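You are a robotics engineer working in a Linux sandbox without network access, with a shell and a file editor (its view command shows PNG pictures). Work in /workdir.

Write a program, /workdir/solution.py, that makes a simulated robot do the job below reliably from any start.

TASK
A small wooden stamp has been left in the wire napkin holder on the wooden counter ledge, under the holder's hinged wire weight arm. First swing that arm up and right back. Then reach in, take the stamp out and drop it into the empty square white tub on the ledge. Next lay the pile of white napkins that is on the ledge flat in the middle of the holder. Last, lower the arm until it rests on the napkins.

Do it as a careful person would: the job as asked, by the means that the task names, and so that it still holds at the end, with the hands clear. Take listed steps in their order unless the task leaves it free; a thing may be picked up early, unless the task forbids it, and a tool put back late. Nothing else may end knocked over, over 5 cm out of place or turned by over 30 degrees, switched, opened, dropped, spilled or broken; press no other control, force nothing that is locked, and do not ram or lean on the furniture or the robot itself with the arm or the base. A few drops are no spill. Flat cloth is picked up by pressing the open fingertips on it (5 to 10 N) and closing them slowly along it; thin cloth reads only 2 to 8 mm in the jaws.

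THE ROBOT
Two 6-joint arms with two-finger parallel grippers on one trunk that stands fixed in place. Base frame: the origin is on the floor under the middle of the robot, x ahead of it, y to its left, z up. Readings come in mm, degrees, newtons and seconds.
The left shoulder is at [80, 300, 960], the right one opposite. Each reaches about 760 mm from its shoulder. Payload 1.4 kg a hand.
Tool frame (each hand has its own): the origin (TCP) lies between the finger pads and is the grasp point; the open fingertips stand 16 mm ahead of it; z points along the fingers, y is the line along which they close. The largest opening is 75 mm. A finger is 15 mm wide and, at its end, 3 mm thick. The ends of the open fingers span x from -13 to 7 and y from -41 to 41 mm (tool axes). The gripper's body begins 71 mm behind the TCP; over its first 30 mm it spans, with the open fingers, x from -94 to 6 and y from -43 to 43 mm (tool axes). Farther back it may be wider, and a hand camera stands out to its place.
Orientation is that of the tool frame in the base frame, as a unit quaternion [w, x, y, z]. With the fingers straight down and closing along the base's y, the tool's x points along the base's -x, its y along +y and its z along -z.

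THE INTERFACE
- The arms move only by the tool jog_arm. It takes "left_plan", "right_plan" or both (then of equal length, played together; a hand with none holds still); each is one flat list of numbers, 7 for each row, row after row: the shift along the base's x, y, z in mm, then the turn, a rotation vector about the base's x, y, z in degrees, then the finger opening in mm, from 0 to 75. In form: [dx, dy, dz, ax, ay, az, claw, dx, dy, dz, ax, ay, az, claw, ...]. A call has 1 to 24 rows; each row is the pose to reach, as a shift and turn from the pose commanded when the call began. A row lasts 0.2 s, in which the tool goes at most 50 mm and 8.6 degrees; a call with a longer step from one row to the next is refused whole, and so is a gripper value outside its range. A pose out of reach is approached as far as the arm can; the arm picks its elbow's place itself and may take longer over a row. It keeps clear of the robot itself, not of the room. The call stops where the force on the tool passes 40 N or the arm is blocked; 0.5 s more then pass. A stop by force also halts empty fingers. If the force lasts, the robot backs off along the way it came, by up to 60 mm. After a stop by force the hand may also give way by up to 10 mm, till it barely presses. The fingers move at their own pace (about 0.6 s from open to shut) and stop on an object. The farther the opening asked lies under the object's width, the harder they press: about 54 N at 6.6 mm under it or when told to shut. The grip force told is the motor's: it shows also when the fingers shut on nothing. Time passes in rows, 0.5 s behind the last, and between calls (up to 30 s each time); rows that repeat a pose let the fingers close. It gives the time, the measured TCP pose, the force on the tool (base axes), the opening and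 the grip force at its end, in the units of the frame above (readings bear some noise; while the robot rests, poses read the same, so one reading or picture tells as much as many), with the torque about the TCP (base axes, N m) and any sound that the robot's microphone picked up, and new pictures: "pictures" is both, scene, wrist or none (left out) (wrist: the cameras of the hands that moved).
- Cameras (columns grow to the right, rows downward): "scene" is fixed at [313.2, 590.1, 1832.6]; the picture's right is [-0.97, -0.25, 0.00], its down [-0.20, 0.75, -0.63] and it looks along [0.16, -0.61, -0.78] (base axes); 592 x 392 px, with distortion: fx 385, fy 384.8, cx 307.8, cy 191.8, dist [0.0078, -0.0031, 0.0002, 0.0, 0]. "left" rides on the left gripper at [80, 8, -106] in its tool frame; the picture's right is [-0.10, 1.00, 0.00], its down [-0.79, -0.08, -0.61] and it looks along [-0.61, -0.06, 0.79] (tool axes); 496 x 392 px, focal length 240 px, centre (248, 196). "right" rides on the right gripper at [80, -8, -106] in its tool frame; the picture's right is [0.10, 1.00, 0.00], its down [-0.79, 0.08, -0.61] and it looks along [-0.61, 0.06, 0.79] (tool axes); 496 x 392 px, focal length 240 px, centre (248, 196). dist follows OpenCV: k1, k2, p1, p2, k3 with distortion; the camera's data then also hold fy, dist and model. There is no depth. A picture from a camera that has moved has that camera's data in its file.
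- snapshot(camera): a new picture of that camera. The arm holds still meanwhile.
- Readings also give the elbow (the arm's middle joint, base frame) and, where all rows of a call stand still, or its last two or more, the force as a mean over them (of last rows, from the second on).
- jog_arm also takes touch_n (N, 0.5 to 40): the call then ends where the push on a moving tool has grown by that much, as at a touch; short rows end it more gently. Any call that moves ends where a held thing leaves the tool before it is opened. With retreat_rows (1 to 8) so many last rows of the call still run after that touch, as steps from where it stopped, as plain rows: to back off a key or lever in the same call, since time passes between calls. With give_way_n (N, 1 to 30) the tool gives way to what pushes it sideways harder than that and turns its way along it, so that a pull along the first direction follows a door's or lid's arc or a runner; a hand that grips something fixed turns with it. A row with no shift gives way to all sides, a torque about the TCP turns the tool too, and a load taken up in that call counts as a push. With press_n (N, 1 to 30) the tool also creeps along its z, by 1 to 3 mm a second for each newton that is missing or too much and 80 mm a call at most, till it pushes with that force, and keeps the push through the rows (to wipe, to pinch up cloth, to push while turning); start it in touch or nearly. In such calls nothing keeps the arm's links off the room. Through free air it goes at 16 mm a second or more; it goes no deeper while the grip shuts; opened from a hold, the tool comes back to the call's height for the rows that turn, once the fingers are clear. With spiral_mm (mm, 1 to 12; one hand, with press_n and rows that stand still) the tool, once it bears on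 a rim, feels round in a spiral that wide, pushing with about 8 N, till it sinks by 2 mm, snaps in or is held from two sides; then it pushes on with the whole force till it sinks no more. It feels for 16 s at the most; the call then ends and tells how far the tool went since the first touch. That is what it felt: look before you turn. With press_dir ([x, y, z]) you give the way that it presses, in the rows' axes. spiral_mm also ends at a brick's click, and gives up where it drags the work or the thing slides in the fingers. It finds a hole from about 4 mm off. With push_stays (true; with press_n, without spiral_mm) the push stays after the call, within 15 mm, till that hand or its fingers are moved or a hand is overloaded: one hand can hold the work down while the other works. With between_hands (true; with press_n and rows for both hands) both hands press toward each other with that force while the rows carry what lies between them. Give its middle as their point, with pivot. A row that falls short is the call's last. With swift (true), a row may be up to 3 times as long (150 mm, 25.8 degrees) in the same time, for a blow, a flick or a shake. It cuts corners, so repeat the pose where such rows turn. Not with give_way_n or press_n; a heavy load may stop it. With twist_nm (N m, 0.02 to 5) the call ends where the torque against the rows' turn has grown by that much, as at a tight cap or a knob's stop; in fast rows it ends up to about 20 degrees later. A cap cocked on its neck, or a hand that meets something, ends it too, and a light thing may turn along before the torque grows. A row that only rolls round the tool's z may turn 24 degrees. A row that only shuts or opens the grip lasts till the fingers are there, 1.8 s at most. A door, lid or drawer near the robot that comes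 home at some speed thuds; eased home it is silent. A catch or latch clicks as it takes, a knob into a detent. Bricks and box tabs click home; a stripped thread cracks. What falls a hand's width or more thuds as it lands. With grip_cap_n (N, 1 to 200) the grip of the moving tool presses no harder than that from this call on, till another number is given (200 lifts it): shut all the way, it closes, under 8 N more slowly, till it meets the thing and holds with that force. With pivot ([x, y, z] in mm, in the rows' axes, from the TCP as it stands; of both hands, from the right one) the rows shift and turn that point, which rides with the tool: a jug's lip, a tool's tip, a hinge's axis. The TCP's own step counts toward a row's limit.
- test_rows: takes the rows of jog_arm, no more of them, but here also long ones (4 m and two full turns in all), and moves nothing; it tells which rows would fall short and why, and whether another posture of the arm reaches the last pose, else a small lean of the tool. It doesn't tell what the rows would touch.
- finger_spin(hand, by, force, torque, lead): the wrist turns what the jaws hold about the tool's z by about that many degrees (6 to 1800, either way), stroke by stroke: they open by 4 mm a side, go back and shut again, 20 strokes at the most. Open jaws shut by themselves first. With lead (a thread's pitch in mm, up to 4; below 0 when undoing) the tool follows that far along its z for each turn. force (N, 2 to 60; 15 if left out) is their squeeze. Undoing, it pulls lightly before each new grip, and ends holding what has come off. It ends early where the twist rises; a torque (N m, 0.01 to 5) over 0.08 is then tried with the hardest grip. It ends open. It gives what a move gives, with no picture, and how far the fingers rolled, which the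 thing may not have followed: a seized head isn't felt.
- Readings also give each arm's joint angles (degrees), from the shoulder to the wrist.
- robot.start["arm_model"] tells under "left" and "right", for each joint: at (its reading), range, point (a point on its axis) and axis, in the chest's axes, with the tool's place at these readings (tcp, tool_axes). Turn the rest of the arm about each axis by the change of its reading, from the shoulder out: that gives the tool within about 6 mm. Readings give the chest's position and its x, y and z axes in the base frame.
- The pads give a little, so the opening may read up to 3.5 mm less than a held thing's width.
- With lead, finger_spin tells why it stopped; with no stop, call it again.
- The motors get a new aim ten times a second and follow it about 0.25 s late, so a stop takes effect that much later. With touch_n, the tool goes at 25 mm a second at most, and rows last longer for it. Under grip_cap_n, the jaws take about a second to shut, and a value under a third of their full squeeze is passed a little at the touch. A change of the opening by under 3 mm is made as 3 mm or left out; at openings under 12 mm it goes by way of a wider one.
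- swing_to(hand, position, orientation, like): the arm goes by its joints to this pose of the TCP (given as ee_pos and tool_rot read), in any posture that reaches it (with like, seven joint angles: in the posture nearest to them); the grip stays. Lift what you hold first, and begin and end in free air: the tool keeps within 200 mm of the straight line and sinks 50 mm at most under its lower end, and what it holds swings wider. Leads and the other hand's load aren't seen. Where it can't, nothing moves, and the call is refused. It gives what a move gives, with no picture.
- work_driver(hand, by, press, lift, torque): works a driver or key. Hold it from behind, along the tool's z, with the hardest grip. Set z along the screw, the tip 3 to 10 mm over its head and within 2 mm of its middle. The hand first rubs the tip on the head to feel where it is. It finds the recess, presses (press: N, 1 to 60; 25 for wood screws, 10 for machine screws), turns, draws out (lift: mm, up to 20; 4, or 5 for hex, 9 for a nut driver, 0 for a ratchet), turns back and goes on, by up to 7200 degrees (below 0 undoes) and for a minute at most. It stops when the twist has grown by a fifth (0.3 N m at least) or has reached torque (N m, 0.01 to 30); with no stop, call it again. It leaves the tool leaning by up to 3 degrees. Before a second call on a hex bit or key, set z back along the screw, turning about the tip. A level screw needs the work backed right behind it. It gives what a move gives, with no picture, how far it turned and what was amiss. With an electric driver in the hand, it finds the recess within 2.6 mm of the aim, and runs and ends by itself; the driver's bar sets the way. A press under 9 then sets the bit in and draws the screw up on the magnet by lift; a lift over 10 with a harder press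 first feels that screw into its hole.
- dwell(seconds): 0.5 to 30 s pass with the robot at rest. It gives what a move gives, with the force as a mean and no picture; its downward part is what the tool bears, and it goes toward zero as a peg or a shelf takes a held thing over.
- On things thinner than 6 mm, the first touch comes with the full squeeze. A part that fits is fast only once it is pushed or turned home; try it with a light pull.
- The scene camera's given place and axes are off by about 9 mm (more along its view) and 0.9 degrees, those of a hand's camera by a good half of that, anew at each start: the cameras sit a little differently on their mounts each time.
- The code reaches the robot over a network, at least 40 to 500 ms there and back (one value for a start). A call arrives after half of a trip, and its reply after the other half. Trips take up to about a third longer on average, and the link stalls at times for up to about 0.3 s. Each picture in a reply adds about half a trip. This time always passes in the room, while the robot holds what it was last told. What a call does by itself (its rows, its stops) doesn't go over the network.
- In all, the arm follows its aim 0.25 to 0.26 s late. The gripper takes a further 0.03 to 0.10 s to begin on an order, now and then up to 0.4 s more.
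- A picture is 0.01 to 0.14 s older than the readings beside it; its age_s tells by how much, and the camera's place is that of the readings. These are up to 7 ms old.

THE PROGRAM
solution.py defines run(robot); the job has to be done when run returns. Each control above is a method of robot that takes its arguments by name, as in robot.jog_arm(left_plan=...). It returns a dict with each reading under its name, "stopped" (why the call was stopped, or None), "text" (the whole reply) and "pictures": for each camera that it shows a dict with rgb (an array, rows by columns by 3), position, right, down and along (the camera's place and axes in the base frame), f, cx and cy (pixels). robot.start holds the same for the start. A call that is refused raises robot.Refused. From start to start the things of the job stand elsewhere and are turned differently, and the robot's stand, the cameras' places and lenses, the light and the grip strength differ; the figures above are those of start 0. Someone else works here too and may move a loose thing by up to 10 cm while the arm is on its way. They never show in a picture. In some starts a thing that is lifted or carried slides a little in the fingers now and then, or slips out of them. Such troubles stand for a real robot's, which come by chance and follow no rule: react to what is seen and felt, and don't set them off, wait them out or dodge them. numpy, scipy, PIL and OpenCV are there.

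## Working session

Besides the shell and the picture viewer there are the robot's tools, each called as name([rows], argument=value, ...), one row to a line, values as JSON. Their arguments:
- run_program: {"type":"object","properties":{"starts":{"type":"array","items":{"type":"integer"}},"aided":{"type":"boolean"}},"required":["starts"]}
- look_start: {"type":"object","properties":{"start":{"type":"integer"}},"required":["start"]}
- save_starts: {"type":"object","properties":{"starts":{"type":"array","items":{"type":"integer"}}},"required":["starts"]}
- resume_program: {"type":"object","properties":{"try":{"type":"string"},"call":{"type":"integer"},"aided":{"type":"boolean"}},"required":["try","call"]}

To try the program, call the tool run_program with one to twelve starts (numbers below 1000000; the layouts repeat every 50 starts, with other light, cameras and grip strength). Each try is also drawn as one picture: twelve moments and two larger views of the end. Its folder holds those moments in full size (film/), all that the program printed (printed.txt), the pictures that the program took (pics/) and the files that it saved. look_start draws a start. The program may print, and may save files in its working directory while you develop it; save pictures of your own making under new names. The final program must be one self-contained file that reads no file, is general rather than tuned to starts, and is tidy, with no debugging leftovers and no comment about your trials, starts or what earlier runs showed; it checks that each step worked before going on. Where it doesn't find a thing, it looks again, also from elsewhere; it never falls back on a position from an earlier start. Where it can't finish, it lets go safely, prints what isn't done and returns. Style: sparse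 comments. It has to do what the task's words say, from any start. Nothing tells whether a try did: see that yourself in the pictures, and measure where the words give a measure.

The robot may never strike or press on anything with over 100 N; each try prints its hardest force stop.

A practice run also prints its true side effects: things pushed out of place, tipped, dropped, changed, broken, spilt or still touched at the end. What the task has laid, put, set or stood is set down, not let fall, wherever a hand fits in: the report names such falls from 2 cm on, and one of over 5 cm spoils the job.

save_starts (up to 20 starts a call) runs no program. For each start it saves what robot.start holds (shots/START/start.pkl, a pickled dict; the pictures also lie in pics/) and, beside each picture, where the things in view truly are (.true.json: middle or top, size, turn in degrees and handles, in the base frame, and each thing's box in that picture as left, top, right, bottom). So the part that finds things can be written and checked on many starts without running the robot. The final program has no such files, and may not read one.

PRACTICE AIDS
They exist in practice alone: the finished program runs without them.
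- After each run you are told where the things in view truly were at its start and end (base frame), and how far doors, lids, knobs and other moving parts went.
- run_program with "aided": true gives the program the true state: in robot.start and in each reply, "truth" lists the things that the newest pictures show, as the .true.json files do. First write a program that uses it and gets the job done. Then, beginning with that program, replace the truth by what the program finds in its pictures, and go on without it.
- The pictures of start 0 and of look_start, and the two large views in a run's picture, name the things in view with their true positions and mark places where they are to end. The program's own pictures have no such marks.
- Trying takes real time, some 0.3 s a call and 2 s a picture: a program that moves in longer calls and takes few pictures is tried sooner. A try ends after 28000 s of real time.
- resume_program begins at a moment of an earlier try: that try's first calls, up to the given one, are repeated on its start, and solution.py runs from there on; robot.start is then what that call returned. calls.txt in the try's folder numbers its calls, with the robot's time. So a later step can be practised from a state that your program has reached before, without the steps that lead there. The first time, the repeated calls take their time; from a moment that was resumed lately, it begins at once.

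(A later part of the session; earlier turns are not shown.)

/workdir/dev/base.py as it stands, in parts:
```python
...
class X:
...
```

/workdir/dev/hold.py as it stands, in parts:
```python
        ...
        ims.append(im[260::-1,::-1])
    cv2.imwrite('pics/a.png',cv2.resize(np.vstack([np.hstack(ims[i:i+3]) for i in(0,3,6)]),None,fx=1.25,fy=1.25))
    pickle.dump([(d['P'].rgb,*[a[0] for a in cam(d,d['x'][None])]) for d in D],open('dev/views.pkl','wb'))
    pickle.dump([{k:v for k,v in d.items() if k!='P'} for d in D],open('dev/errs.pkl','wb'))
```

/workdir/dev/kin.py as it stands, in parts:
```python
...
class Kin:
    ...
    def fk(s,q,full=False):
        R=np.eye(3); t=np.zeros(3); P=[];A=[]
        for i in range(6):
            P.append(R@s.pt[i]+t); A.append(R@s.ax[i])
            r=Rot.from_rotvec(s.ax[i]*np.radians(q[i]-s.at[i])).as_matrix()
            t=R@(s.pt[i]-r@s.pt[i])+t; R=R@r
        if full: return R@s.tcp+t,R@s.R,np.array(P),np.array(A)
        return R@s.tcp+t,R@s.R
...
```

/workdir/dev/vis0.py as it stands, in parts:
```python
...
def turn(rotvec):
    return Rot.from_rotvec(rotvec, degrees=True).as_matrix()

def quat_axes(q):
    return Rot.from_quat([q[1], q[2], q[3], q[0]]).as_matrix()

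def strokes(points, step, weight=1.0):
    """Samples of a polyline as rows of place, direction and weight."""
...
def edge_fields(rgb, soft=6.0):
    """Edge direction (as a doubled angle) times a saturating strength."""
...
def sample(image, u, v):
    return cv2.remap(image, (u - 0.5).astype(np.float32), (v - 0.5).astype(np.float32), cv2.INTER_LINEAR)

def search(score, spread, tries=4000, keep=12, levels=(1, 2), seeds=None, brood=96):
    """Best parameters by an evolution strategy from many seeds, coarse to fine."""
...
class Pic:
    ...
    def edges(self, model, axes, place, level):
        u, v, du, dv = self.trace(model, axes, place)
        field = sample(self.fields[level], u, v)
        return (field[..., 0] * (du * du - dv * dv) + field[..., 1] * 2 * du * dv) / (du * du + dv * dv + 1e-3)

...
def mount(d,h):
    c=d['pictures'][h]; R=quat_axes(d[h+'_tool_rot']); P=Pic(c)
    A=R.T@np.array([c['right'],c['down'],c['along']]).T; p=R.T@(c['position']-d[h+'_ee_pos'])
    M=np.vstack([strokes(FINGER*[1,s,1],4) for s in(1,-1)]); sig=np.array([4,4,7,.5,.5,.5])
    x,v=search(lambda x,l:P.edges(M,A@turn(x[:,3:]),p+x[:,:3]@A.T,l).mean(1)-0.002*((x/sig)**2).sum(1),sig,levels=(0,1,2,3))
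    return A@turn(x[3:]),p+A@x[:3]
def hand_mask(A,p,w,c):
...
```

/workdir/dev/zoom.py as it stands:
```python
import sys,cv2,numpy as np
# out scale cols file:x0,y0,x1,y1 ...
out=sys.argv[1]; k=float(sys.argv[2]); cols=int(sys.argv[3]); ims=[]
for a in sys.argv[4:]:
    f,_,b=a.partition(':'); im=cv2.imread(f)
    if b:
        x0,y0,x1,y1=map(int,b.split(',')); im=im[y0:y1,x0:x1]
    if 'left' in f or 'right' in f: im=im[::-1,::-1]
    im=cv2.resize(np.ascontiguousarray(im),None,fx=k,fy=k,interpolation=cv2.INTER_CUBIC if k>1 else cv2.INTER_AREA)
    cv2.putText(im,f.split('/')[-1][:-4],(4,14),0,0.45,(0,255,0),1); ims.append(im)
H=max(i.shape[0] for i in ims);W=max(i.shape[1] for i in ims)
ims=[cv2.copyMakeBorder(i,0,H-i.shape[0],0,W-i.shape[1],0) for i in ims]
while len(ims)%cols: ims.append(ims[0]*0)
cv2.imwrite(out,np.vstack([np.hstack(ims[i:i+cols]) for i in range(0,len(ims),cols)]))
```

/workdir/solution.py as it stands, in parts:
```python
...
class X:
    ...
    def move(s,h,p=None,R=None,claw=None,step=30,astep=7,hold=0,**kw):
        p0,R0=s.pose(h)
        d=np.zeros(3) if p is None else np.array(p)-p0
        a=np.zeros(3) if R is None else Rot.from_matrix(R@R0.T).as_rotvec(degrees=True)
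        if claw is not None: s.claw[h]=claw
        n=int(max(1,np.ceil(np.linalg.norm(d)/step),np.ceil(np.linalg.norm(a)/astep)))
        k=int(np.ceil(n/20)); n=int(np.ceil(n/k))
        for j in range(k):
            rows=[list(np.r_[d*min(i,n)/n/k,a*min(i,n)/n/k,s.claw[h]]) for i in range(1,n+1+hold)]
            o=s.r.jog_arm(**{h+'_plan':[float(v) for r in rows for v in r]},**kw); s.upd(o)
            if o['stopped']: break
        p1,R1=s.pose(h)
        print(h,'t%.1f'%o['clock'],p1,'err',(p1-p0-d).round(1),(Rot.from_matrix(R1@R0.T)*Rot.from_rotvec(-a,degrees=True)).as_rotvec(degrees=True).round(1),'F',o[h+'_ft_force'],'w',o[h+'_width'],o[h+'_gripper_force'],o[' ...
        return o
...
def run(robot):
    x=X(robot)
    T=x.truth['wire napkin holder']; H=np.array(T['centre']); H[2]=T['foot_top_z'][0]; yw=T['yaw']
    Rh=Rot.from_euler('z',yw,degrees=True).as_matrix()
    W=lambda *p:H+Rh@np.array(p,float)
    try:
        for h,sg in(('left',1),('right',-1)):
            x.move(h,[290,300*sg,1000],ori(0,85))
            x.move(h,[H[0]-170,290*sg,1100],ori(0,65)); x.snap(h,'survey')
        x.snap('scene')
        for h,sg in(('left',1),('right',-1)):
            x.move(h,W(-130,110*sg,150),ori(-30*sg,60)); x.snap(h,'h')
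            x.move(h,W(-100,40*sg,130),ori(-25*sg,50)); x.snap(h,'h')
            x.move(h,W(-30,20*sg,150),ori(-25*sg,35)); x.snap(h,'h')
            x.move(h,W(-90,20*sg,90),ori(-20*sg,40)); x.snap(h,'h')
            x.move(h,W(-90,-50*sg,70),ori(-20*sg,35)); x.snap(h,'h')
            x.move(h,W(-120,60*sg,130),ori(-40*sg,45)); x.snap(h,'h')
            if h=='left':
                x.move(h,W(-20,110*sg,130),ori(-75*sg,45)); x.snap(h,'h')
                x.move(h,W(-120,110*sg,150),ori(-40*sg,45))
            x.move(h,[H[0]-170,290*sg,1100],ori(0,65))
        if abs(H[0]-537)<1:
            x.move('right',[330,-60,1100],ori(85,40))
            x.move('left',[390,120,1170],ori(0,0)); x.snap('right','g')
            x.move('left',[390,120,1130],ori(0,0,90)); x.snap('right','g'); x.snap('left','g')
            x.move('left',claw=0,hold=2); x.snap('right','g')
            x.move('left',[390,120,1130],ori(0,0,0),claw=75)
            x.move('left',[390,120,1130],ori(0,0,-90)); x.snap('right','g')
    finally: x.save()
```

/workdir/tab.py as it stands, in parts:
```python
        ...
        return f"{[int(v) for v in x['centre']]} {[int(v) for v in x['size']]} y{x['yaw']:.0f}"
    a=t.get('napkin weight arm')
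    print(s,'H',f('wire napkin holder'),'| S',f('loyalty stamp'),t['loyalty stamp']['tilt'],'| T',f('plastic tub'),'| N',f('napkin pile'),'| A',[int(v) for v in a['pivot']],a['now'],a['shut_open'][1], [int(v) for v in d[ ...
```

```bash
cd /workdir; cat > dev/jo.py <<'E'
from kin import *
np.set_printoptions(suppress=True,precision=1,linewidth=170)
D=pickle.load(open('dev/errs.pkl','rb'))
for s in(0,6,21):
  st=pickle.load(open(f'shots/{s}/start.pkl','rb'))
  for h in('left','right'):
    k=Kin(st['arm_model'][h]); A=[];b=[]
    for d in D:
        if d['s']!=s or d['h']!=h or d['v']<.29: continue
        p,R,P,ax=k.fk(np.array(d['q'])[[0,1,3,4,5,6]],True)
        J=np.vstack([d['Rh'].T@np.cross(ax,p-P).T*np.pi/180,R.T@ax.T])
        A.append(np.hstack([J,np.vstack([np.eye(3),np.zeros((3,3))])])); b.append(d['x'])
    w=np.tile([1/1.3]*3+[1/.4]*3,len(A)); A=np.vstack(A); b=np.hstack(b)
    x=np.linalg.lstsq(np.vstack([A*w[:,None],np.diag(1/np.array([1,1,1,3,3,3,3,3,3]))]),np.r_[b*w,np.zeros(9)],rcond=None)[0]
    r=(b-A@x).reshape(-1,6); print(s,h,x,'rms',np.sqrt((r**2).mean(0)),'raw sd',b.reshape(-1,6).std(0))
E
python3 dev/jo.py; cat > dev/prof.py <<'E'
from vis0 import *
import pickle
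V=pickle.load(open('dev/views.pkl','rb'))
# lines parallel to y: vote in the x-z plane
xs=np.arange(-130,200,0.5); zs=np.arange(60,-100,-0.5); X,Z=np.meshgrid(xs,zs); acc=np.zeros(X.shape); n=np.zeros(X.shape)
for rgb,A,p in V:
    F=cv2.GaussianBlur(edge_fields(rgb,10),(0,0),0.5); a=0;c=0
    for y in list(range(-220,221,20)):
        q=(np.dstack([X,0*X+y,Z])-p)@A; t=A[1]; x=q[...,0]/q[...,2]; yy=q[...,1]/q[...,2]
        du=t[0]-x*t[2]; dv=t[1]-yy*t[2]; u=239.6*x+248; v=239.6*yy+196
        f=sample(F,u,v); ok=(q[...,2]>20)&(u>0)&(u<496)&(v>0)&(v<190)
        a=a+ok*(f[...,0]*(du*du-dv*dv)+f[...,1]*2*du*dv)/(du*du+dv*dv); c=c+ok
    acc+=np.maximum(a,0)/(c+2); n+=c>2
im=acc/(n+5); im=cv2.applyColorMap((255*(im/im.max())**2).astype('u1'),cv2.COLORMAP_JET); im=cv2.resize(im,None,fx=2.5,fy=2.5)
for x in range(-120,200,20):
    cv2.putText(im,str(x),(int((x+130)*5),12),0,.4,(255,255,255))
    for z in range(-80,60,20): cv2.circle(im,(int((x+130)*5),int((60-z)*5)),2 if z==0 else 1,(255,255,255),-1)
cv2.imwrite('pics/a.png',im)
E
python3 dev/prof.py
```

```text
0 left [-0.8 -0.1 -0.   1.  -0.8 -3.9 -2.7 -3.9 -4.9] rms [1.8 1.1 1.8 0.6 0.9 0.3] raw sd [2.2 1.7 1.7 0.5 1.  0.6]
0 right [-0.3 -0.1  0.1  0.6 -0.7  0.8 -3.2 -0.4  2. ] rms [0.9 0.6 2.1 0.5 0.2 0.4] raw sd [1.1 0.6 2.5 0.4 0.2 0.4]
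6 left [ -0.   -1.4   1.4  -3.5   0.    1.3 -13.6  -1.1   0.7] rms [1.9 0.9 1.7 0.7 0.9 0.4] raw sd [2.9 1.  1.7 1.5 0.8 1.4]
6 right [-0.4  0.7 -0.4  3.  -0.   1.9  1.9 -0.4  2.8] rms [0.6 0.7 2.5 0.2 0.6 0.2] raw sd [1.5 0.6 3.5 0.6 0.7 0.4]
21 left [ 0.6 -0.3  0.8 -0.5  1.8 -1.2 -2.9 -1.2  1.4] rms [0.7 0.5 1.3 0.2 0.4 0.3] raw sd [1.6 0.9 1.1 0.2 0.6 0.2]
21 right [-0.2  0.2  0.   2.2  1.2  3.2  2.5  0.1  1.6] rms [1.4 1.1 3.2 0.8 0.3 0.2] raw sd [2.2 1.2 4.2 0.7 0.5 0.4]
```

View /workdir/pics/a.png

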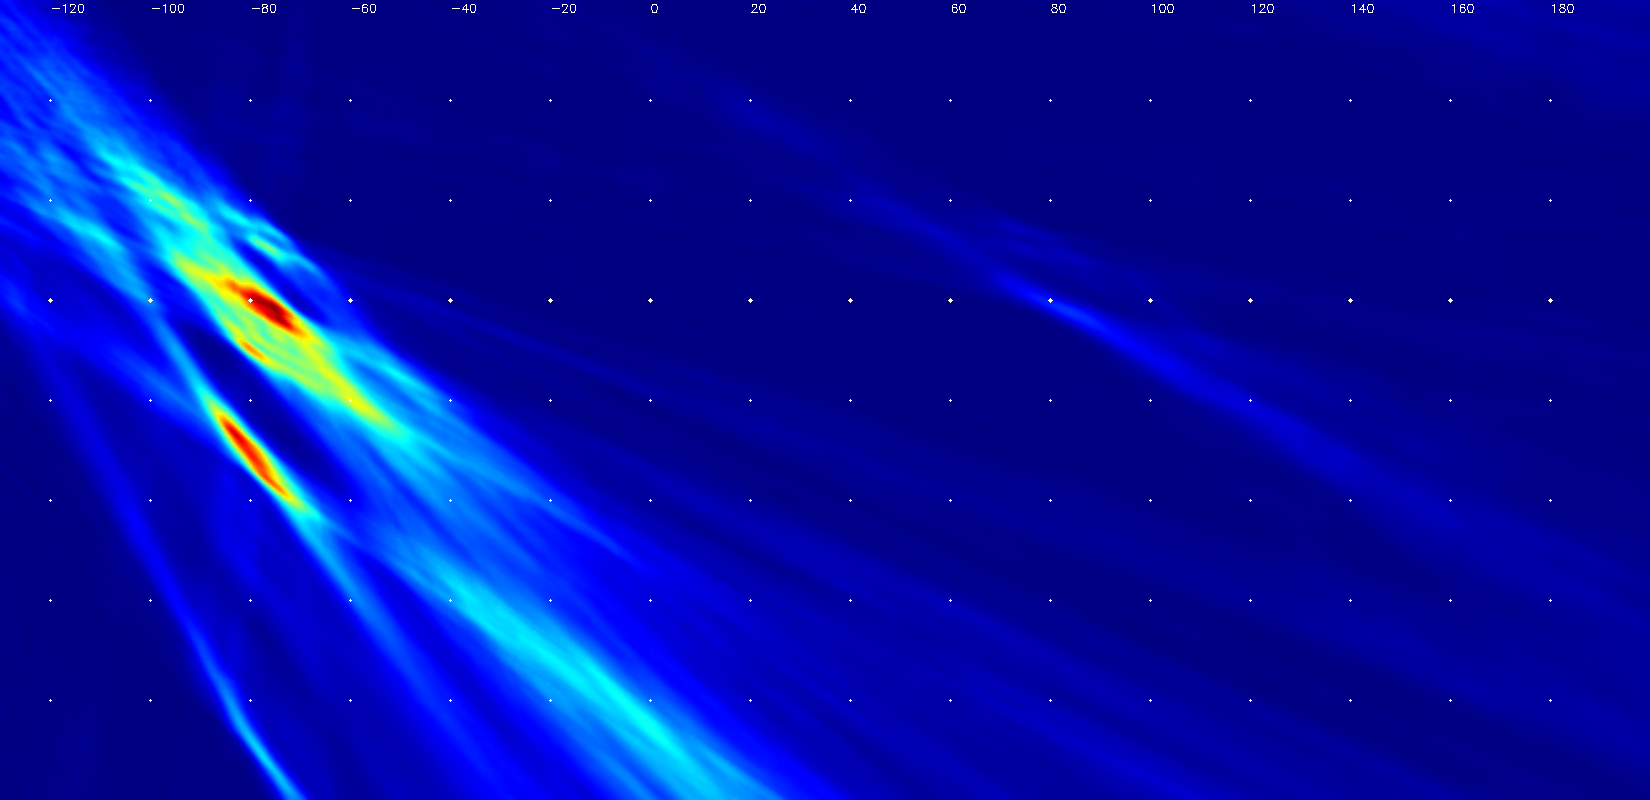

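```bash
cd /workdir; cat > dev/mot0.py <<'E'
import pickle
LOG=[]; TXT=open('log.txt','w')
np.set_printoptions(suppress=True,precision=1,linewidth=200)
def say(*a): print(*a,file=TXT,flush=True)
def ori(yaw,pitch,roll=0):
    R0=np.array([[0,0,1],[0,1,0],[-1,0,0.]])
    return Rot.from_euler('ZY',[yaw,pitch],degrees=True).as_matrix()@R0@turn([0,0,roll])
def holder_wires():
    r=[strokes([(-75.5,-101,12),(-75.5,101,12),(75.5,101,12),(75.5,-101,12),(-75.5,-101,12)],9,1.5)]
    r+=[strokes([(-71,y,12.2),(60,y,12.2)],11,1.0) for y in 23.15*np.arange(-3.5,4)]
    r.append(strokes([(75.5,-30,15),(75.5,-30,68),(75.5,-23,75.5),(75.5,23,75.5),(75.5,30,68),(75.5,30,15)],11,0.9))
    an=np.linspace(0,np.pi,9)
    for y in(-101,101):
        for x in(-37.6,37.6):
            r.append(strokes([(x+26.3,y,15),*np.c_[x+26.3*np.cos(an),0*an+y,62.2+26.3*np.sin(an)],(x-26.3,y,15)],8,1.2))
    return np.vstack(r)
def sides(M,eye):
    n=np.cross(M[:,3:6],M[:,:3]-eye); n*=M[:,6:]/np.linalg.norm(n,axis=1)[:,None]
    A=M.copy();B=M.copy();A[:,:3]+=n;B[:,:3]-=n; return np.vstack([A,B])
class World:
    def __init__(s,robot):
        s.r=robot; s.last=dict(robot.start); s.truth={}; s.upd(robot.start)
        T=s.truth; h=T['wire napkin holder']; s.H=np.array(h['centre']); s.H[2]=h['foot_top_z'][0]
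        v=np.array(T['tip tin']['centre'])-s.H; s.yaw=np.degrees(np.arctan2(v[1],v[0])-np.arctan2(405,137.2)); s.Rh=turn([0,0,s.yaw])
    def upd(s,o):
        s.last.update(o)
        if o.get('truth'): s.truth.update({t['name']:t for t in o['truth']})
    def tr(s,n):
        t=s.truth[n]; return s.Rh.T@(t['centre']-s.H)
    def report(s):
        say('   TRUTH arm',s.truth['napkin weight arm']['now'],*[f"{n[:6]} {s.tr(n)} y{s.truth[n]['yaw']-s.yaw:.0f} t{s.truth[n]['tilt']}" for n in('wire napkin holder','loyalty stamp','plastic tub','napkin pile')])
class Hand:
    def __init__(s,w,h):
        s.w=w; s.h=h; s.mt=mount(w.r.start,h); s.shift=np.zeros(3); s.E=np.eye(3); s.claw=75; s.sync()
    def read(s): return np.array(s.w.last[s.h+'_ee_pos']),quat_axes(s.w.last[s.h+'_tool_rot'])
    def sync(s): s.cp,s.cR=s.read()
    def pose(s):
        p,R=s.read(); return s.w.Rh.T@(p-s.w.H)+s.shift,s.w.Rh.T@R@s.E
    def base(s,p,R): return s.w.Rh@(np.array(p,float)-s.shift)+s.w.H,s.w.Rh@R@s.E.T
    def send(s,poses,step=30,astep=7,hold=0,**kw):
        pts=[]; p0,R0=s.cp,s.cR
        for p,R in poses:
            a=Rot.from_matrix(R@R0.T).as_rotvec(degrees=True); n=int(max(1,np.ceil(np.linalg.norm(p-p0)/step),np.ceil(np.linalg.norm(a)/astep)))
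            pts+=[(p0+(p-p0)*i/n,turn(a*i/n)@R0) for i in range(1,n+1)]; p0,R0=p,R
        pts+=[pts[-1]]*hold
        for i in range(0,len(pts),24):
            c=pts[i:i+24]
            o=s.w.r.jog_arm(**{s.h+'_plan':[float(v) for p,R in c for v in(*(p-s.cp),*Rot.from_matrix(R@s.cR.T).as_rotvec(degrees=True),s.claw)]},**kw)
            s.w.upd(o); s.cp,s.cR=c[-1]
            extra=[l for l in o['text'].split('\n') if not l.startswith(('left_','right_','chest','clock')) and 'joints allow' not in l]
            p,R=s.read(); say(s.h,'t%.1f'%o['clock'],s.pose()[0],'lag',s.w.Rh.T@(p-s.cp),Rot.from_matrix(R@s.cR.T).as_rotvec(degrees=True),'F',o[s.h+'_ft_force'],'w',o[s.h+'_width'],o[s.h+'_gripper_force'],np.array(o[s.h+'_joint angles']).round().astype(int)[[0,1,3,4,5,6]],*extra)
            if o['stopped']: s.sync(); break
        return o
    def go(s,p,R,claw=None,tol=None,**kw):
        if claw is not None: s.claw=claw
        tp,tR=s.base(p,R); o=s.send([(tp,tR)],**kw)
        for i in range(4):
            p1,R1=s.read()
            if tol is None or o['stopped'] or np.linalg.norm(tp-p1)<tol: break
            o=s.send([(s.cp+tp-p1,tR@R1.T@s.cR)])
        return o
    def by(s,d,**kw): return s.send([(s.cp+s.w.Rh@np.array(d,float),s.cR)],**kw)
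    def grip(s,claw,**kw):
        s.claw=claw; return s.send([(s.cp,s.cR)],hold=2,**kw)
    def snap(s,tag=''):
        o=s.w.r.snapshot(camera=s.h); s.w.upd(o); c=o['pictures'][s.h]
        LOG.append({'tag':tag,'cam':s.h,'pic':c,'state':{k:v for k,v in s.w.last.items() if k not in('pictures','arm_model')},'truth':dict(s.w.truth),'pose':s.pose(),'mt':s.mt})
        s.w.report(); return c
    def locate(s):
        c=s.snap('h'); P=Pic(c,hand_mask(*s.mt,s.w.last[s.h+'_width'],c)); p,R=s.pose(); M=sides(holder_wires(),p+R@s.mt[1]); sig=np.array([7,7,7,3,3,3.])
        def sc(x,l):
            Q=R@turn(x[:,3:]); return P.edges(M,Q@s.mt[0],p+x[:,:3]+Q@s.mt[1],l).mean(1)-0.0002*((x/sig)**2).sum(1)
        x,v=search(sc,sig,levels=(1,2,3)); s.shift=s.shift+x[:3]; s.E=s.E@turn(x[3:]); say('locate',x,round(v,2))
def run(robot):
    w=World(robot); L=Hand(w,'left'); R=Hand(w,'right')
    try:
        for h,sg in((L,1),(R,-1)):
            h.send([(np.array([290,300*sg,1000.]),ori(0,85)),(np.array([w.H[0]-170,290*sg,1100]),ori(0,60))])
        main(w,L,R)
    finally: pickle.dump(LOG,open('log.pkl','wb'))
def ball(deg):
    e=np.radians(deg-24.7); return np.array([75.5-116.5*np.cos(e),0,75.3+116.5*np.sin(e)])
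E
cat dev/vis0.py dev/mot0.py > solution.py; cat >> solution.py <<'E'
def main(w,L,R):
    L.go([-120,170,130],ori(-60,45)); L.locate()
    R.go([-115,-40,125],ori(20,45)); R.locate()
    G=np.array([-5,0,5.]); O=ori(8,35)
    R.go(ball(32.1)-O@(G+[0,0,35]),O,claw=50); R.locate()
    R.go(ball(32.1)-O@G,O,claw=30,tol=1.5,step=10); R.locate(); L.snap()
    R.grip(0,grip_cap_n=10); R.snap(); L.snap()
    def o(a): return ori(np.interp(a,[32,130],[8,20]),np.interp(a,[32,130],[35,15]))
    def arc(a,b): R.send([R.base(ball(t)-o(t)@G,o(t)) for t in np.linspace(a,b,int(abs(a-b)/4)+2)[1:]]); R.snap(); L.snap()
    arc(32,65); arc(65,100); arc(100,128)
    R.grip(30); R.snap()
    R.by([-40,-10,10]); R.snap(); L.snap()
    R.go(ball(130)-o(130)@G,o(130),tol=1.5,step=10); R.grip(0); R.snap()
    arc(130,60)
    R.grip(40); R.snap(); w.upd(w.r.dwell(seconds=2)); R.snap()
E
```

```text
(no output)
```

run_program(starts=[0], aided=true)

```text
start 0: the program ran to its end; ended at 49 s after 40 calls; force stops 1, the hardest at 41 N; side effects: none; picture: runs/008_start0/film.png
truly, at the start (base frame, mm): napkin weight arm middle [543.0, -18.0, 1040.0], turned to 32.1 degrees (shut 0.0, open 130.0); loyalty stamp middle [535.0, -28.0, 1004.0], turned 1.0 degrees; plastic tub middle [525.0, -200.0, 1006.0], turned 83.0 degrees; napkin pile middle [526.0, 330.0, 964.0], turned 50.0 degrees; wire napkin holder middle [537.0, -18.0, 1001.0], turned 1.0 degrees; tip tin middle [669.0, 389.0, 924.0], turned -49.0 degrees; vinegar bottle middle [667.0, 151.0, 989.0], turned -54.0 degrees; oil bottle middle [701.0, 238.0, 954.0], turned 1.0 degrees
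truly, at the end (base frame, mm): napkin weight arm middle [553.0, -10.0, 1040.0], turned to 32.1 degrees (shut 0.0, open 130.0); loyalty stamp middle [546.0, -21.0, 1004.0], turned 5.0 degrees; plastic tub middle [525.0, -200.0, 1006.0], turned 83.0 degrees; napkin pile middle [526.0, 330.0, 964.0], turned 50.0 degrees; wire napkin holder middle [547.0, -11.0, 1001.0], turned 5.0 degrees; salmon tin middle [748.0, 120.0, 1114.0], turned -6.0 degrees; salmon tin middle [748.0, 120.0, 1075.0], turned -89.0 degrees; vinegar bottle middle [667.0, 151.0, 989.0], turned -54.0 degrees; salmon tin middle [747.0, 120.0, 1036.0], turned -56.0 degrees; salmon tin middle [747.0, 120.0, 997.0], turned -31.0 degrees; salmon tin middle [747.0, 120.0, 959.0], turned -21.0 degrees; salmon tin middle [747.0, 120.0, 920.0], turned -24.0 degrees; oil bottle middle [701.0, 238.0, 954.0], turned 1.0 degrees; tuna tin middle [831.0, 121.0, 1081.0], turned -19.0 degrees; tuna tin middle [830.0, 121.0, 1041.0], turned -103.0 degrees; salmon tin middle [748.0, 120.0, 881.0], turned -65.0 degrees
truly, parts that move: napkin weight arm turns from 0 (shut) to 130 (open) degrees: 32.1 at the start, 32.1 to 118.6 on the way, 32.1 at the end
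```

```bash
cd /workdir; P=$(ls -d runs/* | tail -1); echo $P; uniq $P/log.txt | cut -c1-190; python3 dev/zoom.py pics/a.png 0.8 5 $(ls $P/pics/*.png | grep -v 000_)
```

```text
runs/008_start0
left t2.6 [-168.6  311.7  140.7] lag [-2.6  1.5 -3.3] [ 0.   1.  -0.1] F [-3.2, 1.4, -2.7] w 75.1 0.1 [ 2 -5 84 72 91  2]
right t5.1 [-174.6 -271.   140.6] lag [-1.1 -1.2 -3.4] [-0.1  0.8  0.3] F [-3.1, -0.9, -4.8] w 75.1 0.1 [ 2 -5 84 72 91  1]
left t7.6 [-122.6  173.7  129.3] lag [-2.6  3.7 -0.7] [0.1 0.5 0.9] F [-3.0, 0.9, -1.8] w 75.1 0.0 [ 13   3  84  58  60 -35]
   TRUTH arm 32.1 wire n [ 0.  0. 45.] y0 t0 loyalt [ -2.1 -10.   48. ] y0 t0 plasti [ -14.4 -181.8   50. ] y82 t0 napkin [ -6.5 348.1   8. ] y49 t0
locate [-2.4  3.8 -2.   0.4  0.3  2.5] 0.29
right t10.5 [-116.7  -43.1  124.2] lag [-1.7 -3.1 -0.8] [0.1 0.3 0. ] F [-5.7, -4.1, -5.1] w 75.1 0.1 [ 36   7  83  47 101  11]
   TRUTH arm 32.1 wire n [ 0.  0. 45.] y0 t0 loyalt [ -2.1 -10.   48. ] y0 t0 plasti [ -14.4 -181.8   50. ] y82 t0 napkin [ -6.5 348.1   8. ] y49 t0
locate [-4.6 -0.5  2.5 -0.4  0.7  0.5] 0.38
right t12.4 [-76.2  -7.5 112.8] lag [-0.8 -2.5  3.6] [0.1 0.1 0.1] F [-3.1, -5.1, -1.9] w 50.0 0.0 [ 41  14  84  32 116  19]
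   TRUTH arm 32.1 wire n [ 0.  0. 45.] y0 t0 loyalt [ -2.1 -10.   48. ] y0 t0 plasti [ -14.4 -181.8   50. ] y82 t0 napkin [ -6.5 348.1   8. ] y49 t0
locate [ 1.6 -1.6 -2.  -0.2  0.3  0.1] 0.38
right t14.5 [-51.   -2.8  89.4] lag [-4.1 -1.8  0.3] [-0.   0.5 -0. ] F [-6.1, -5.7, -4.2] w 29.9 0.0 [ 40  19  82  28 116  18]
right t15.5 [-46.9  -0.4  88.9] lag [-4.1 -1.2  0.1] [ 0.3  0.4 -0.1] F [-6.9, -6.2, -3.6] w 29.9 0.1 [ 40  19  82  27 116  18]
   TRUTH arm 32.1 wire n [ 0.  0. 45.] y0 t0 loyalt [ -2.1 -10.   48. ] y0 t0 plasti [ -14.4 -181.8   50. ] y82 t0 napkin [ -6.5 348.1   8. ] y49 t0
locate [-1.9  2.7 -0.8  0.1 -0.1  0. ] 0.38
   TRUTH arm 32.1 wire n [ 0.  0. 45.] y0 t0 loyalt [ -2.1 -10.   48. ] y0 t0 plasti [ -14.4 -181.8   50. ] y82 t0 napkin [ -6.5 348.1   8. ] y49 t0
right t19.2 [-46.8   2.1  88.8] lag [-2.1 -1.4  0.8] [ 0.2  0.1 -0. ] F [-2.3, -1.8, -0.9] w 11.6 11.4 [ 40  20  82  26 116  18]
   TRUTH arm 32.1 wire n [-1.  2. 45.] y-1 t0 loyalt [-3.1 -8.  48. ] y-1 t0 plasti [ -14.4 -181.8   50. ] y82 t0 napkin [ -6.5 348.1   8. ] y49 t0
right t22.4 [-23.9  -2.4 143.8] lag [-3.9 -1.  -4.8] [-0.3  1.  -0. ] F [-4.3, -2.6, -3.2] w 11.6 10.7 [ 37  20  73  28 112  12]
   TRUTH arm 61.8 wire n [ 0.  1. 45.] y5 t0 loyalt [-1.1 -9.  48. ] y5 t0 plasti [ -14.4 -181.8   50. ] y82 t0 napkin [ -6.5 348.1   8. ] y49 t0
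right t25.7 [ 33.9   0.3 183.3] lag [-5.9  2.1 -1.8] [0.1 0.8 0.5] F [-4.1, -1.1, -0.9] w 11.2 10.6 [ 32  28  59  25 104   5]
   TRUTH arm 95.6 wire n [ 4.  -2.1 45. ] y8 t0 loyalt [  2.8 -13.   48. ] y8 t0 plasti [ -14.4 -181.8   50. ] y82 t0 napkin [ -6.5 348.1   8. ] y49 t0
right t28.7 [ 74.9   3.1 189.8] lag [-21.6   5.2   4.6] [-0.5  2.7  1.3] F [-13.6, -5.3, 0.5] w 11.2 10.3 [29 35 49 23 97  2]
   TRUTH arm 114.8 wire n [ 5.  -3.1 45. ] y7 t0 loyalt [  3.8 -14.1  48. ] y7 t0 plasti [ -14.4 -181.8   50. ] y82 t0 napkin [ -6.5 348.1   8. ] y49 t0
right t30.9 [ 71.4  10.4 190.1] lag [-25.1  12.5   4.9] [0.1 2.9 3.1] F [-10.7, -2.0, 2.4] w 29.9 0.1 [29 35 49 23 95  2]
   TRUTH arm 114.4 wire n [ 5.  -3.1 45. ] y7 t0 loyalt [  3.8 -14.1  48. ] y7 t0 plasti [ -14.4 -181.8   50. ] y82 t0 napkin [ -6.5 348.1   8. ] y49 t0
right t32.4 [ 57.   -8.9 185. ] lag [  0.5   3.2 -10.2] [-0.1  1.4  0.3] F [9.2, 5.6, 5.2] w 30.3 0.0 [29 27 64 15 98  2]
   TRUTH arm 114.4 wire n [ 5.  -3.1 45. ] y7 t0 loyalt [  3.8 -14.1  48. ] y7 t0 plasti [ -14.4 -181.8   50. ] y82 t0 napkin [ -6.5 348.1   8. ] y49 t0
right t34.8 [ 72.  -7. 198.] lag [-28.5  -4.9  13.9] [-1.6  3.3 -0.1] F [-23.1, -9.5, -2.7] w 30.3 0.6 [28 35 48 26 98  2]
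right t36.3 [ 66.9 -10.9 184.2] lag [-62.1 -13.7  13.9] [-4.7  9.7 -0.7] F [-2.7, -0.2, 0.3] w 30.3 0.1 [28 35 47 30 98  2] stops so far: 1, the hardest at 41 N stopped in row 2 (right hand)
right t38.8 [ 71.7  -4.9 196.8] lag [ 4.8  5.9 12.6] [ 1.7 -2.7  1. ] F [2.4, 0.9, 2.4] w 11.2 9.0 [28 35 46 27 97  2] stops so far: 1, the hardest at 41 N
   TRUTH arm 118.6 wire n [ 6.9 -6.1 45. ] y5 t0 loyalt [  4.8 -17.1  48. ] y5 t0 plasti [ -14.4 -181.8   50. ] y82 t0 napkin [ -6.5 348.1   8. ] y49 t0
right t43.5 [-16.8   4.4 160.2] lag [ 9.5  5.8 19.5] [ 1.7 -4.2  0.6] F [-2.8, -3.0, -0.3] w 11.6 9.1 [ 38  19  74  23 113  11] stops so far: 1, the hardest at 41 N
   TRUTH arm 67.8 wire n [10.1  6.9 45. ] y4 t0 loyalt [ 9.  -3.1 48. ] y4 t0 plasti [ -14.4 -181.8   50. ] y82 t0 napkin [ -6.5 348.1   8. ] y49 t0
right t45.8 [-17.2   3.4 156.4] lag [ 9.   4.8 15.7] [ 1.4 -3.8  0.6] F [1.9, 0.8, 0.8] w 40.5 0.1 [ 37  19  74  23 112  11] stops so far: 1, the hardest at 41 N
   TRUTH arm 32.1 wire n [10.1  6.9 45. ] y4 t0 loyalt [ 9.  -3.1 48. ] y4 t0 plasti [ -14.4 -181.8   50. ] y82 t0 napkin [ -6.5 348.1   8. ] y49 t0
```

View /workdir/pics/a.png

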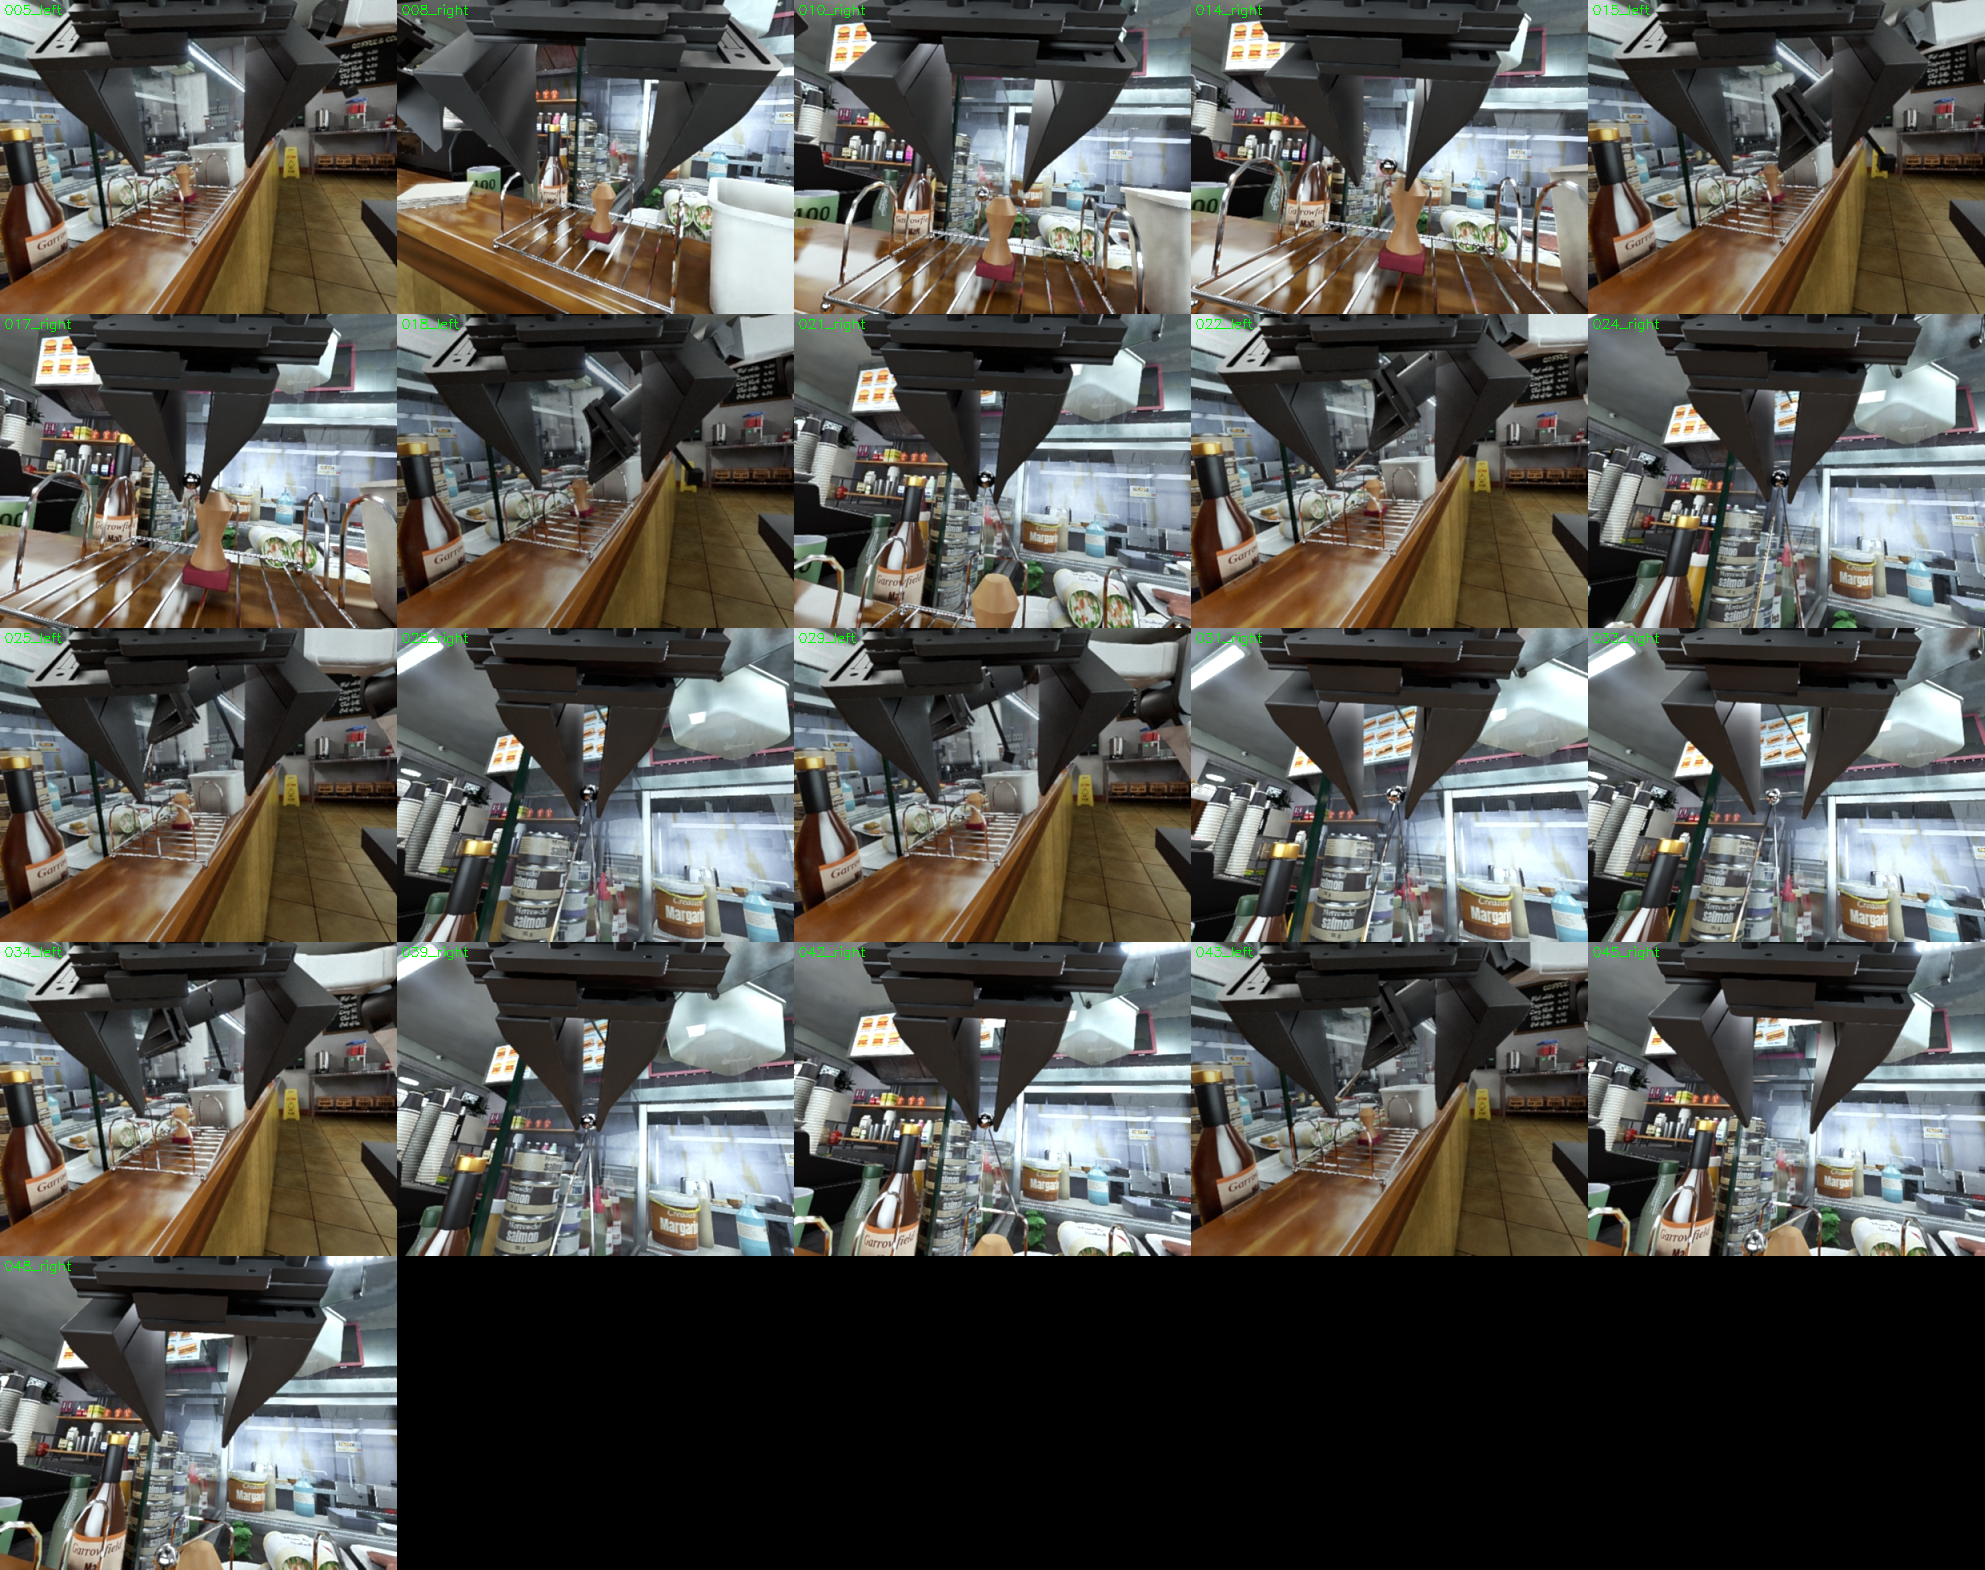

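```bash
cd /workdir; cat dev/vis0.py dev/mot0.py > solution.py; cat >> solution.py <<'E'
def main(w,L,R):
    L.go([-40,200,190],ori(-70,25))
    R.go([-115,-40,125],ori(20,45)); R.locate()
    G=np.array([-3,0,8.]); O=ori(12,30)
    R.go(ball(32.1)-O@(G+[0,0,35]),O,claw=50); R.locate()
    R.go([-60,-40,190],ori(15,15),claw=0)
    for z in (260,190,140):
        O1=ori(15,15); R.go(np.array([70,-50,z])-O1@[0,0,16],O1,tol=2); say('probe',z)
        for i in range(9):
            R.by([4,0,0]); p,Q=R.pose(); say('      tip',p+Q@[0,0,16])
        L.snap(); R.by([-40,0,0])
    R.go([-60,-40,190],ori(15,15),claw=50)
    R.go(ball(32.1)-O@(G+[0,0,35]),O,claw=50); R.locate()
    R.go(ball(32.1)-O@G,O,claw=30,tol=1.,step=10); R.locate();R.go(ball(32.1)-O@G,O,claw=30,tol=1.,step=10)
    R.grip(0,grip_cap_n=3); R.snap()
    def o(a): return turn([0,np.interp(a,[32,130],[0,-15]),0])@O
    def arc(a,b): R.send([R.base(ball(t)-o(t)@G,o(t)) for t in np.linspace(a,b,int(abs(a-b)/4)+2)[1:]]); R.snap()
    arc(32,65); arc(65,100); arc(100,116); arc(116,122)
    R.grip(20); R.snap()
    R.by([-30,-6,0]); R.snap(); L.snap()
    O1=ori(12,15)
    R.go(np.array([55,0,135])-O1@[0,0,16],O1,claw=20,tol=2)
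    for i in range(6):
        R.by([7,0,0]); p,Q=R.pose(); say('      tip',p+Q@[0,0,16]); R.snap()
    R.by([-50,0,20]); R.snap(); L.snap()
E
```

```text
(no output)
```

run_program(starts=[0], aided=true)

```text
start 0: the program ran to its end; ended at 100 s after 99 calls; force stops 0; side effects: none; picture: runs/009_start0/film.png
truly, at the start (base frame, mm): napkin weight arm middle [543.0, -18.0, 1040.0], turned to 32.1 degrees (shut 0.0, open 130.0); loyalty stamp middle [535.0, -28.0, 1004.0], turned 1.0 degrees; plastic tub middle [525.0, -200.0, 1006.0], turned 83.0 degrees; napkin pile middle [526.0, 330.0, 964.0], turned 50.0 degrees; wire napkin holder middle [537.0, -18.0, 1001.0], turned 1.0 degrees; tip tin middle [669.0, 389.0, 924.0], turned -49.0 degrees; vinegar bottle middle [667.0, 151.0, 989.0], turned -54.0 degrees; oil bottle middle [701.0, 238.0, 954.0], turned 1.0 degrees
truly, at the end (base frame, mm): napkin weight arm middle [627.0, -4.0, 1101.0], turned to 113.6 degrees (shut 0.0, open 130.0); loyalty stamp middle [552.0, -14.0, 1004.0], turned 0.0 degrees; plastic tub middle [525.0, -200.0, 1006.0], turned 83.0 degrees; napkin pile middle [526.0, 330.0, 964.0], turned 50.0 degrees; wire napkin holder middle [553.0, -5.0, 1001.0], turned 0.0 degrees; salmon tin middle [748.0, 120.0, 1114.0], turned -6.0 degrees; salmon tin middle [748.0, 120.0, 1075.0], turned -89.0 degrees; salmon tin middle [747.0, 120.0, 1036.0], turned -56.0 degrees; vinegar bottle middle [667.0, 151.0, 989.0], turned -54.0 degrees; salmon tin middle [747.0, 120.0, 997.0], turned -31.0 degrees; salmon tin middle [747.0, 120.0, 959.0], turned -21.0 degrees; salmon tin middle [747.0, 120.0, 920.0], turned -24.0 degrees; tuna tin middle [831.0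, 121.0, 1081.0], turned -19.0 degrees; tuna tin middle [830.0, 121.0, 1041.0], turned -103.0 degrees; oil bottle middle [701.0, 238.0, 954.0], turned 1.0 degrees; tuna tin middle [832.0, 121.0, 1001.0], turned -75.0 degrees
truly, parts that move: napkin weight arm turns from 0 (shut) to 130 (open) degrees: 32.1 at the start, 32.1 to 124.7 on the way, 113.6 at the end
```

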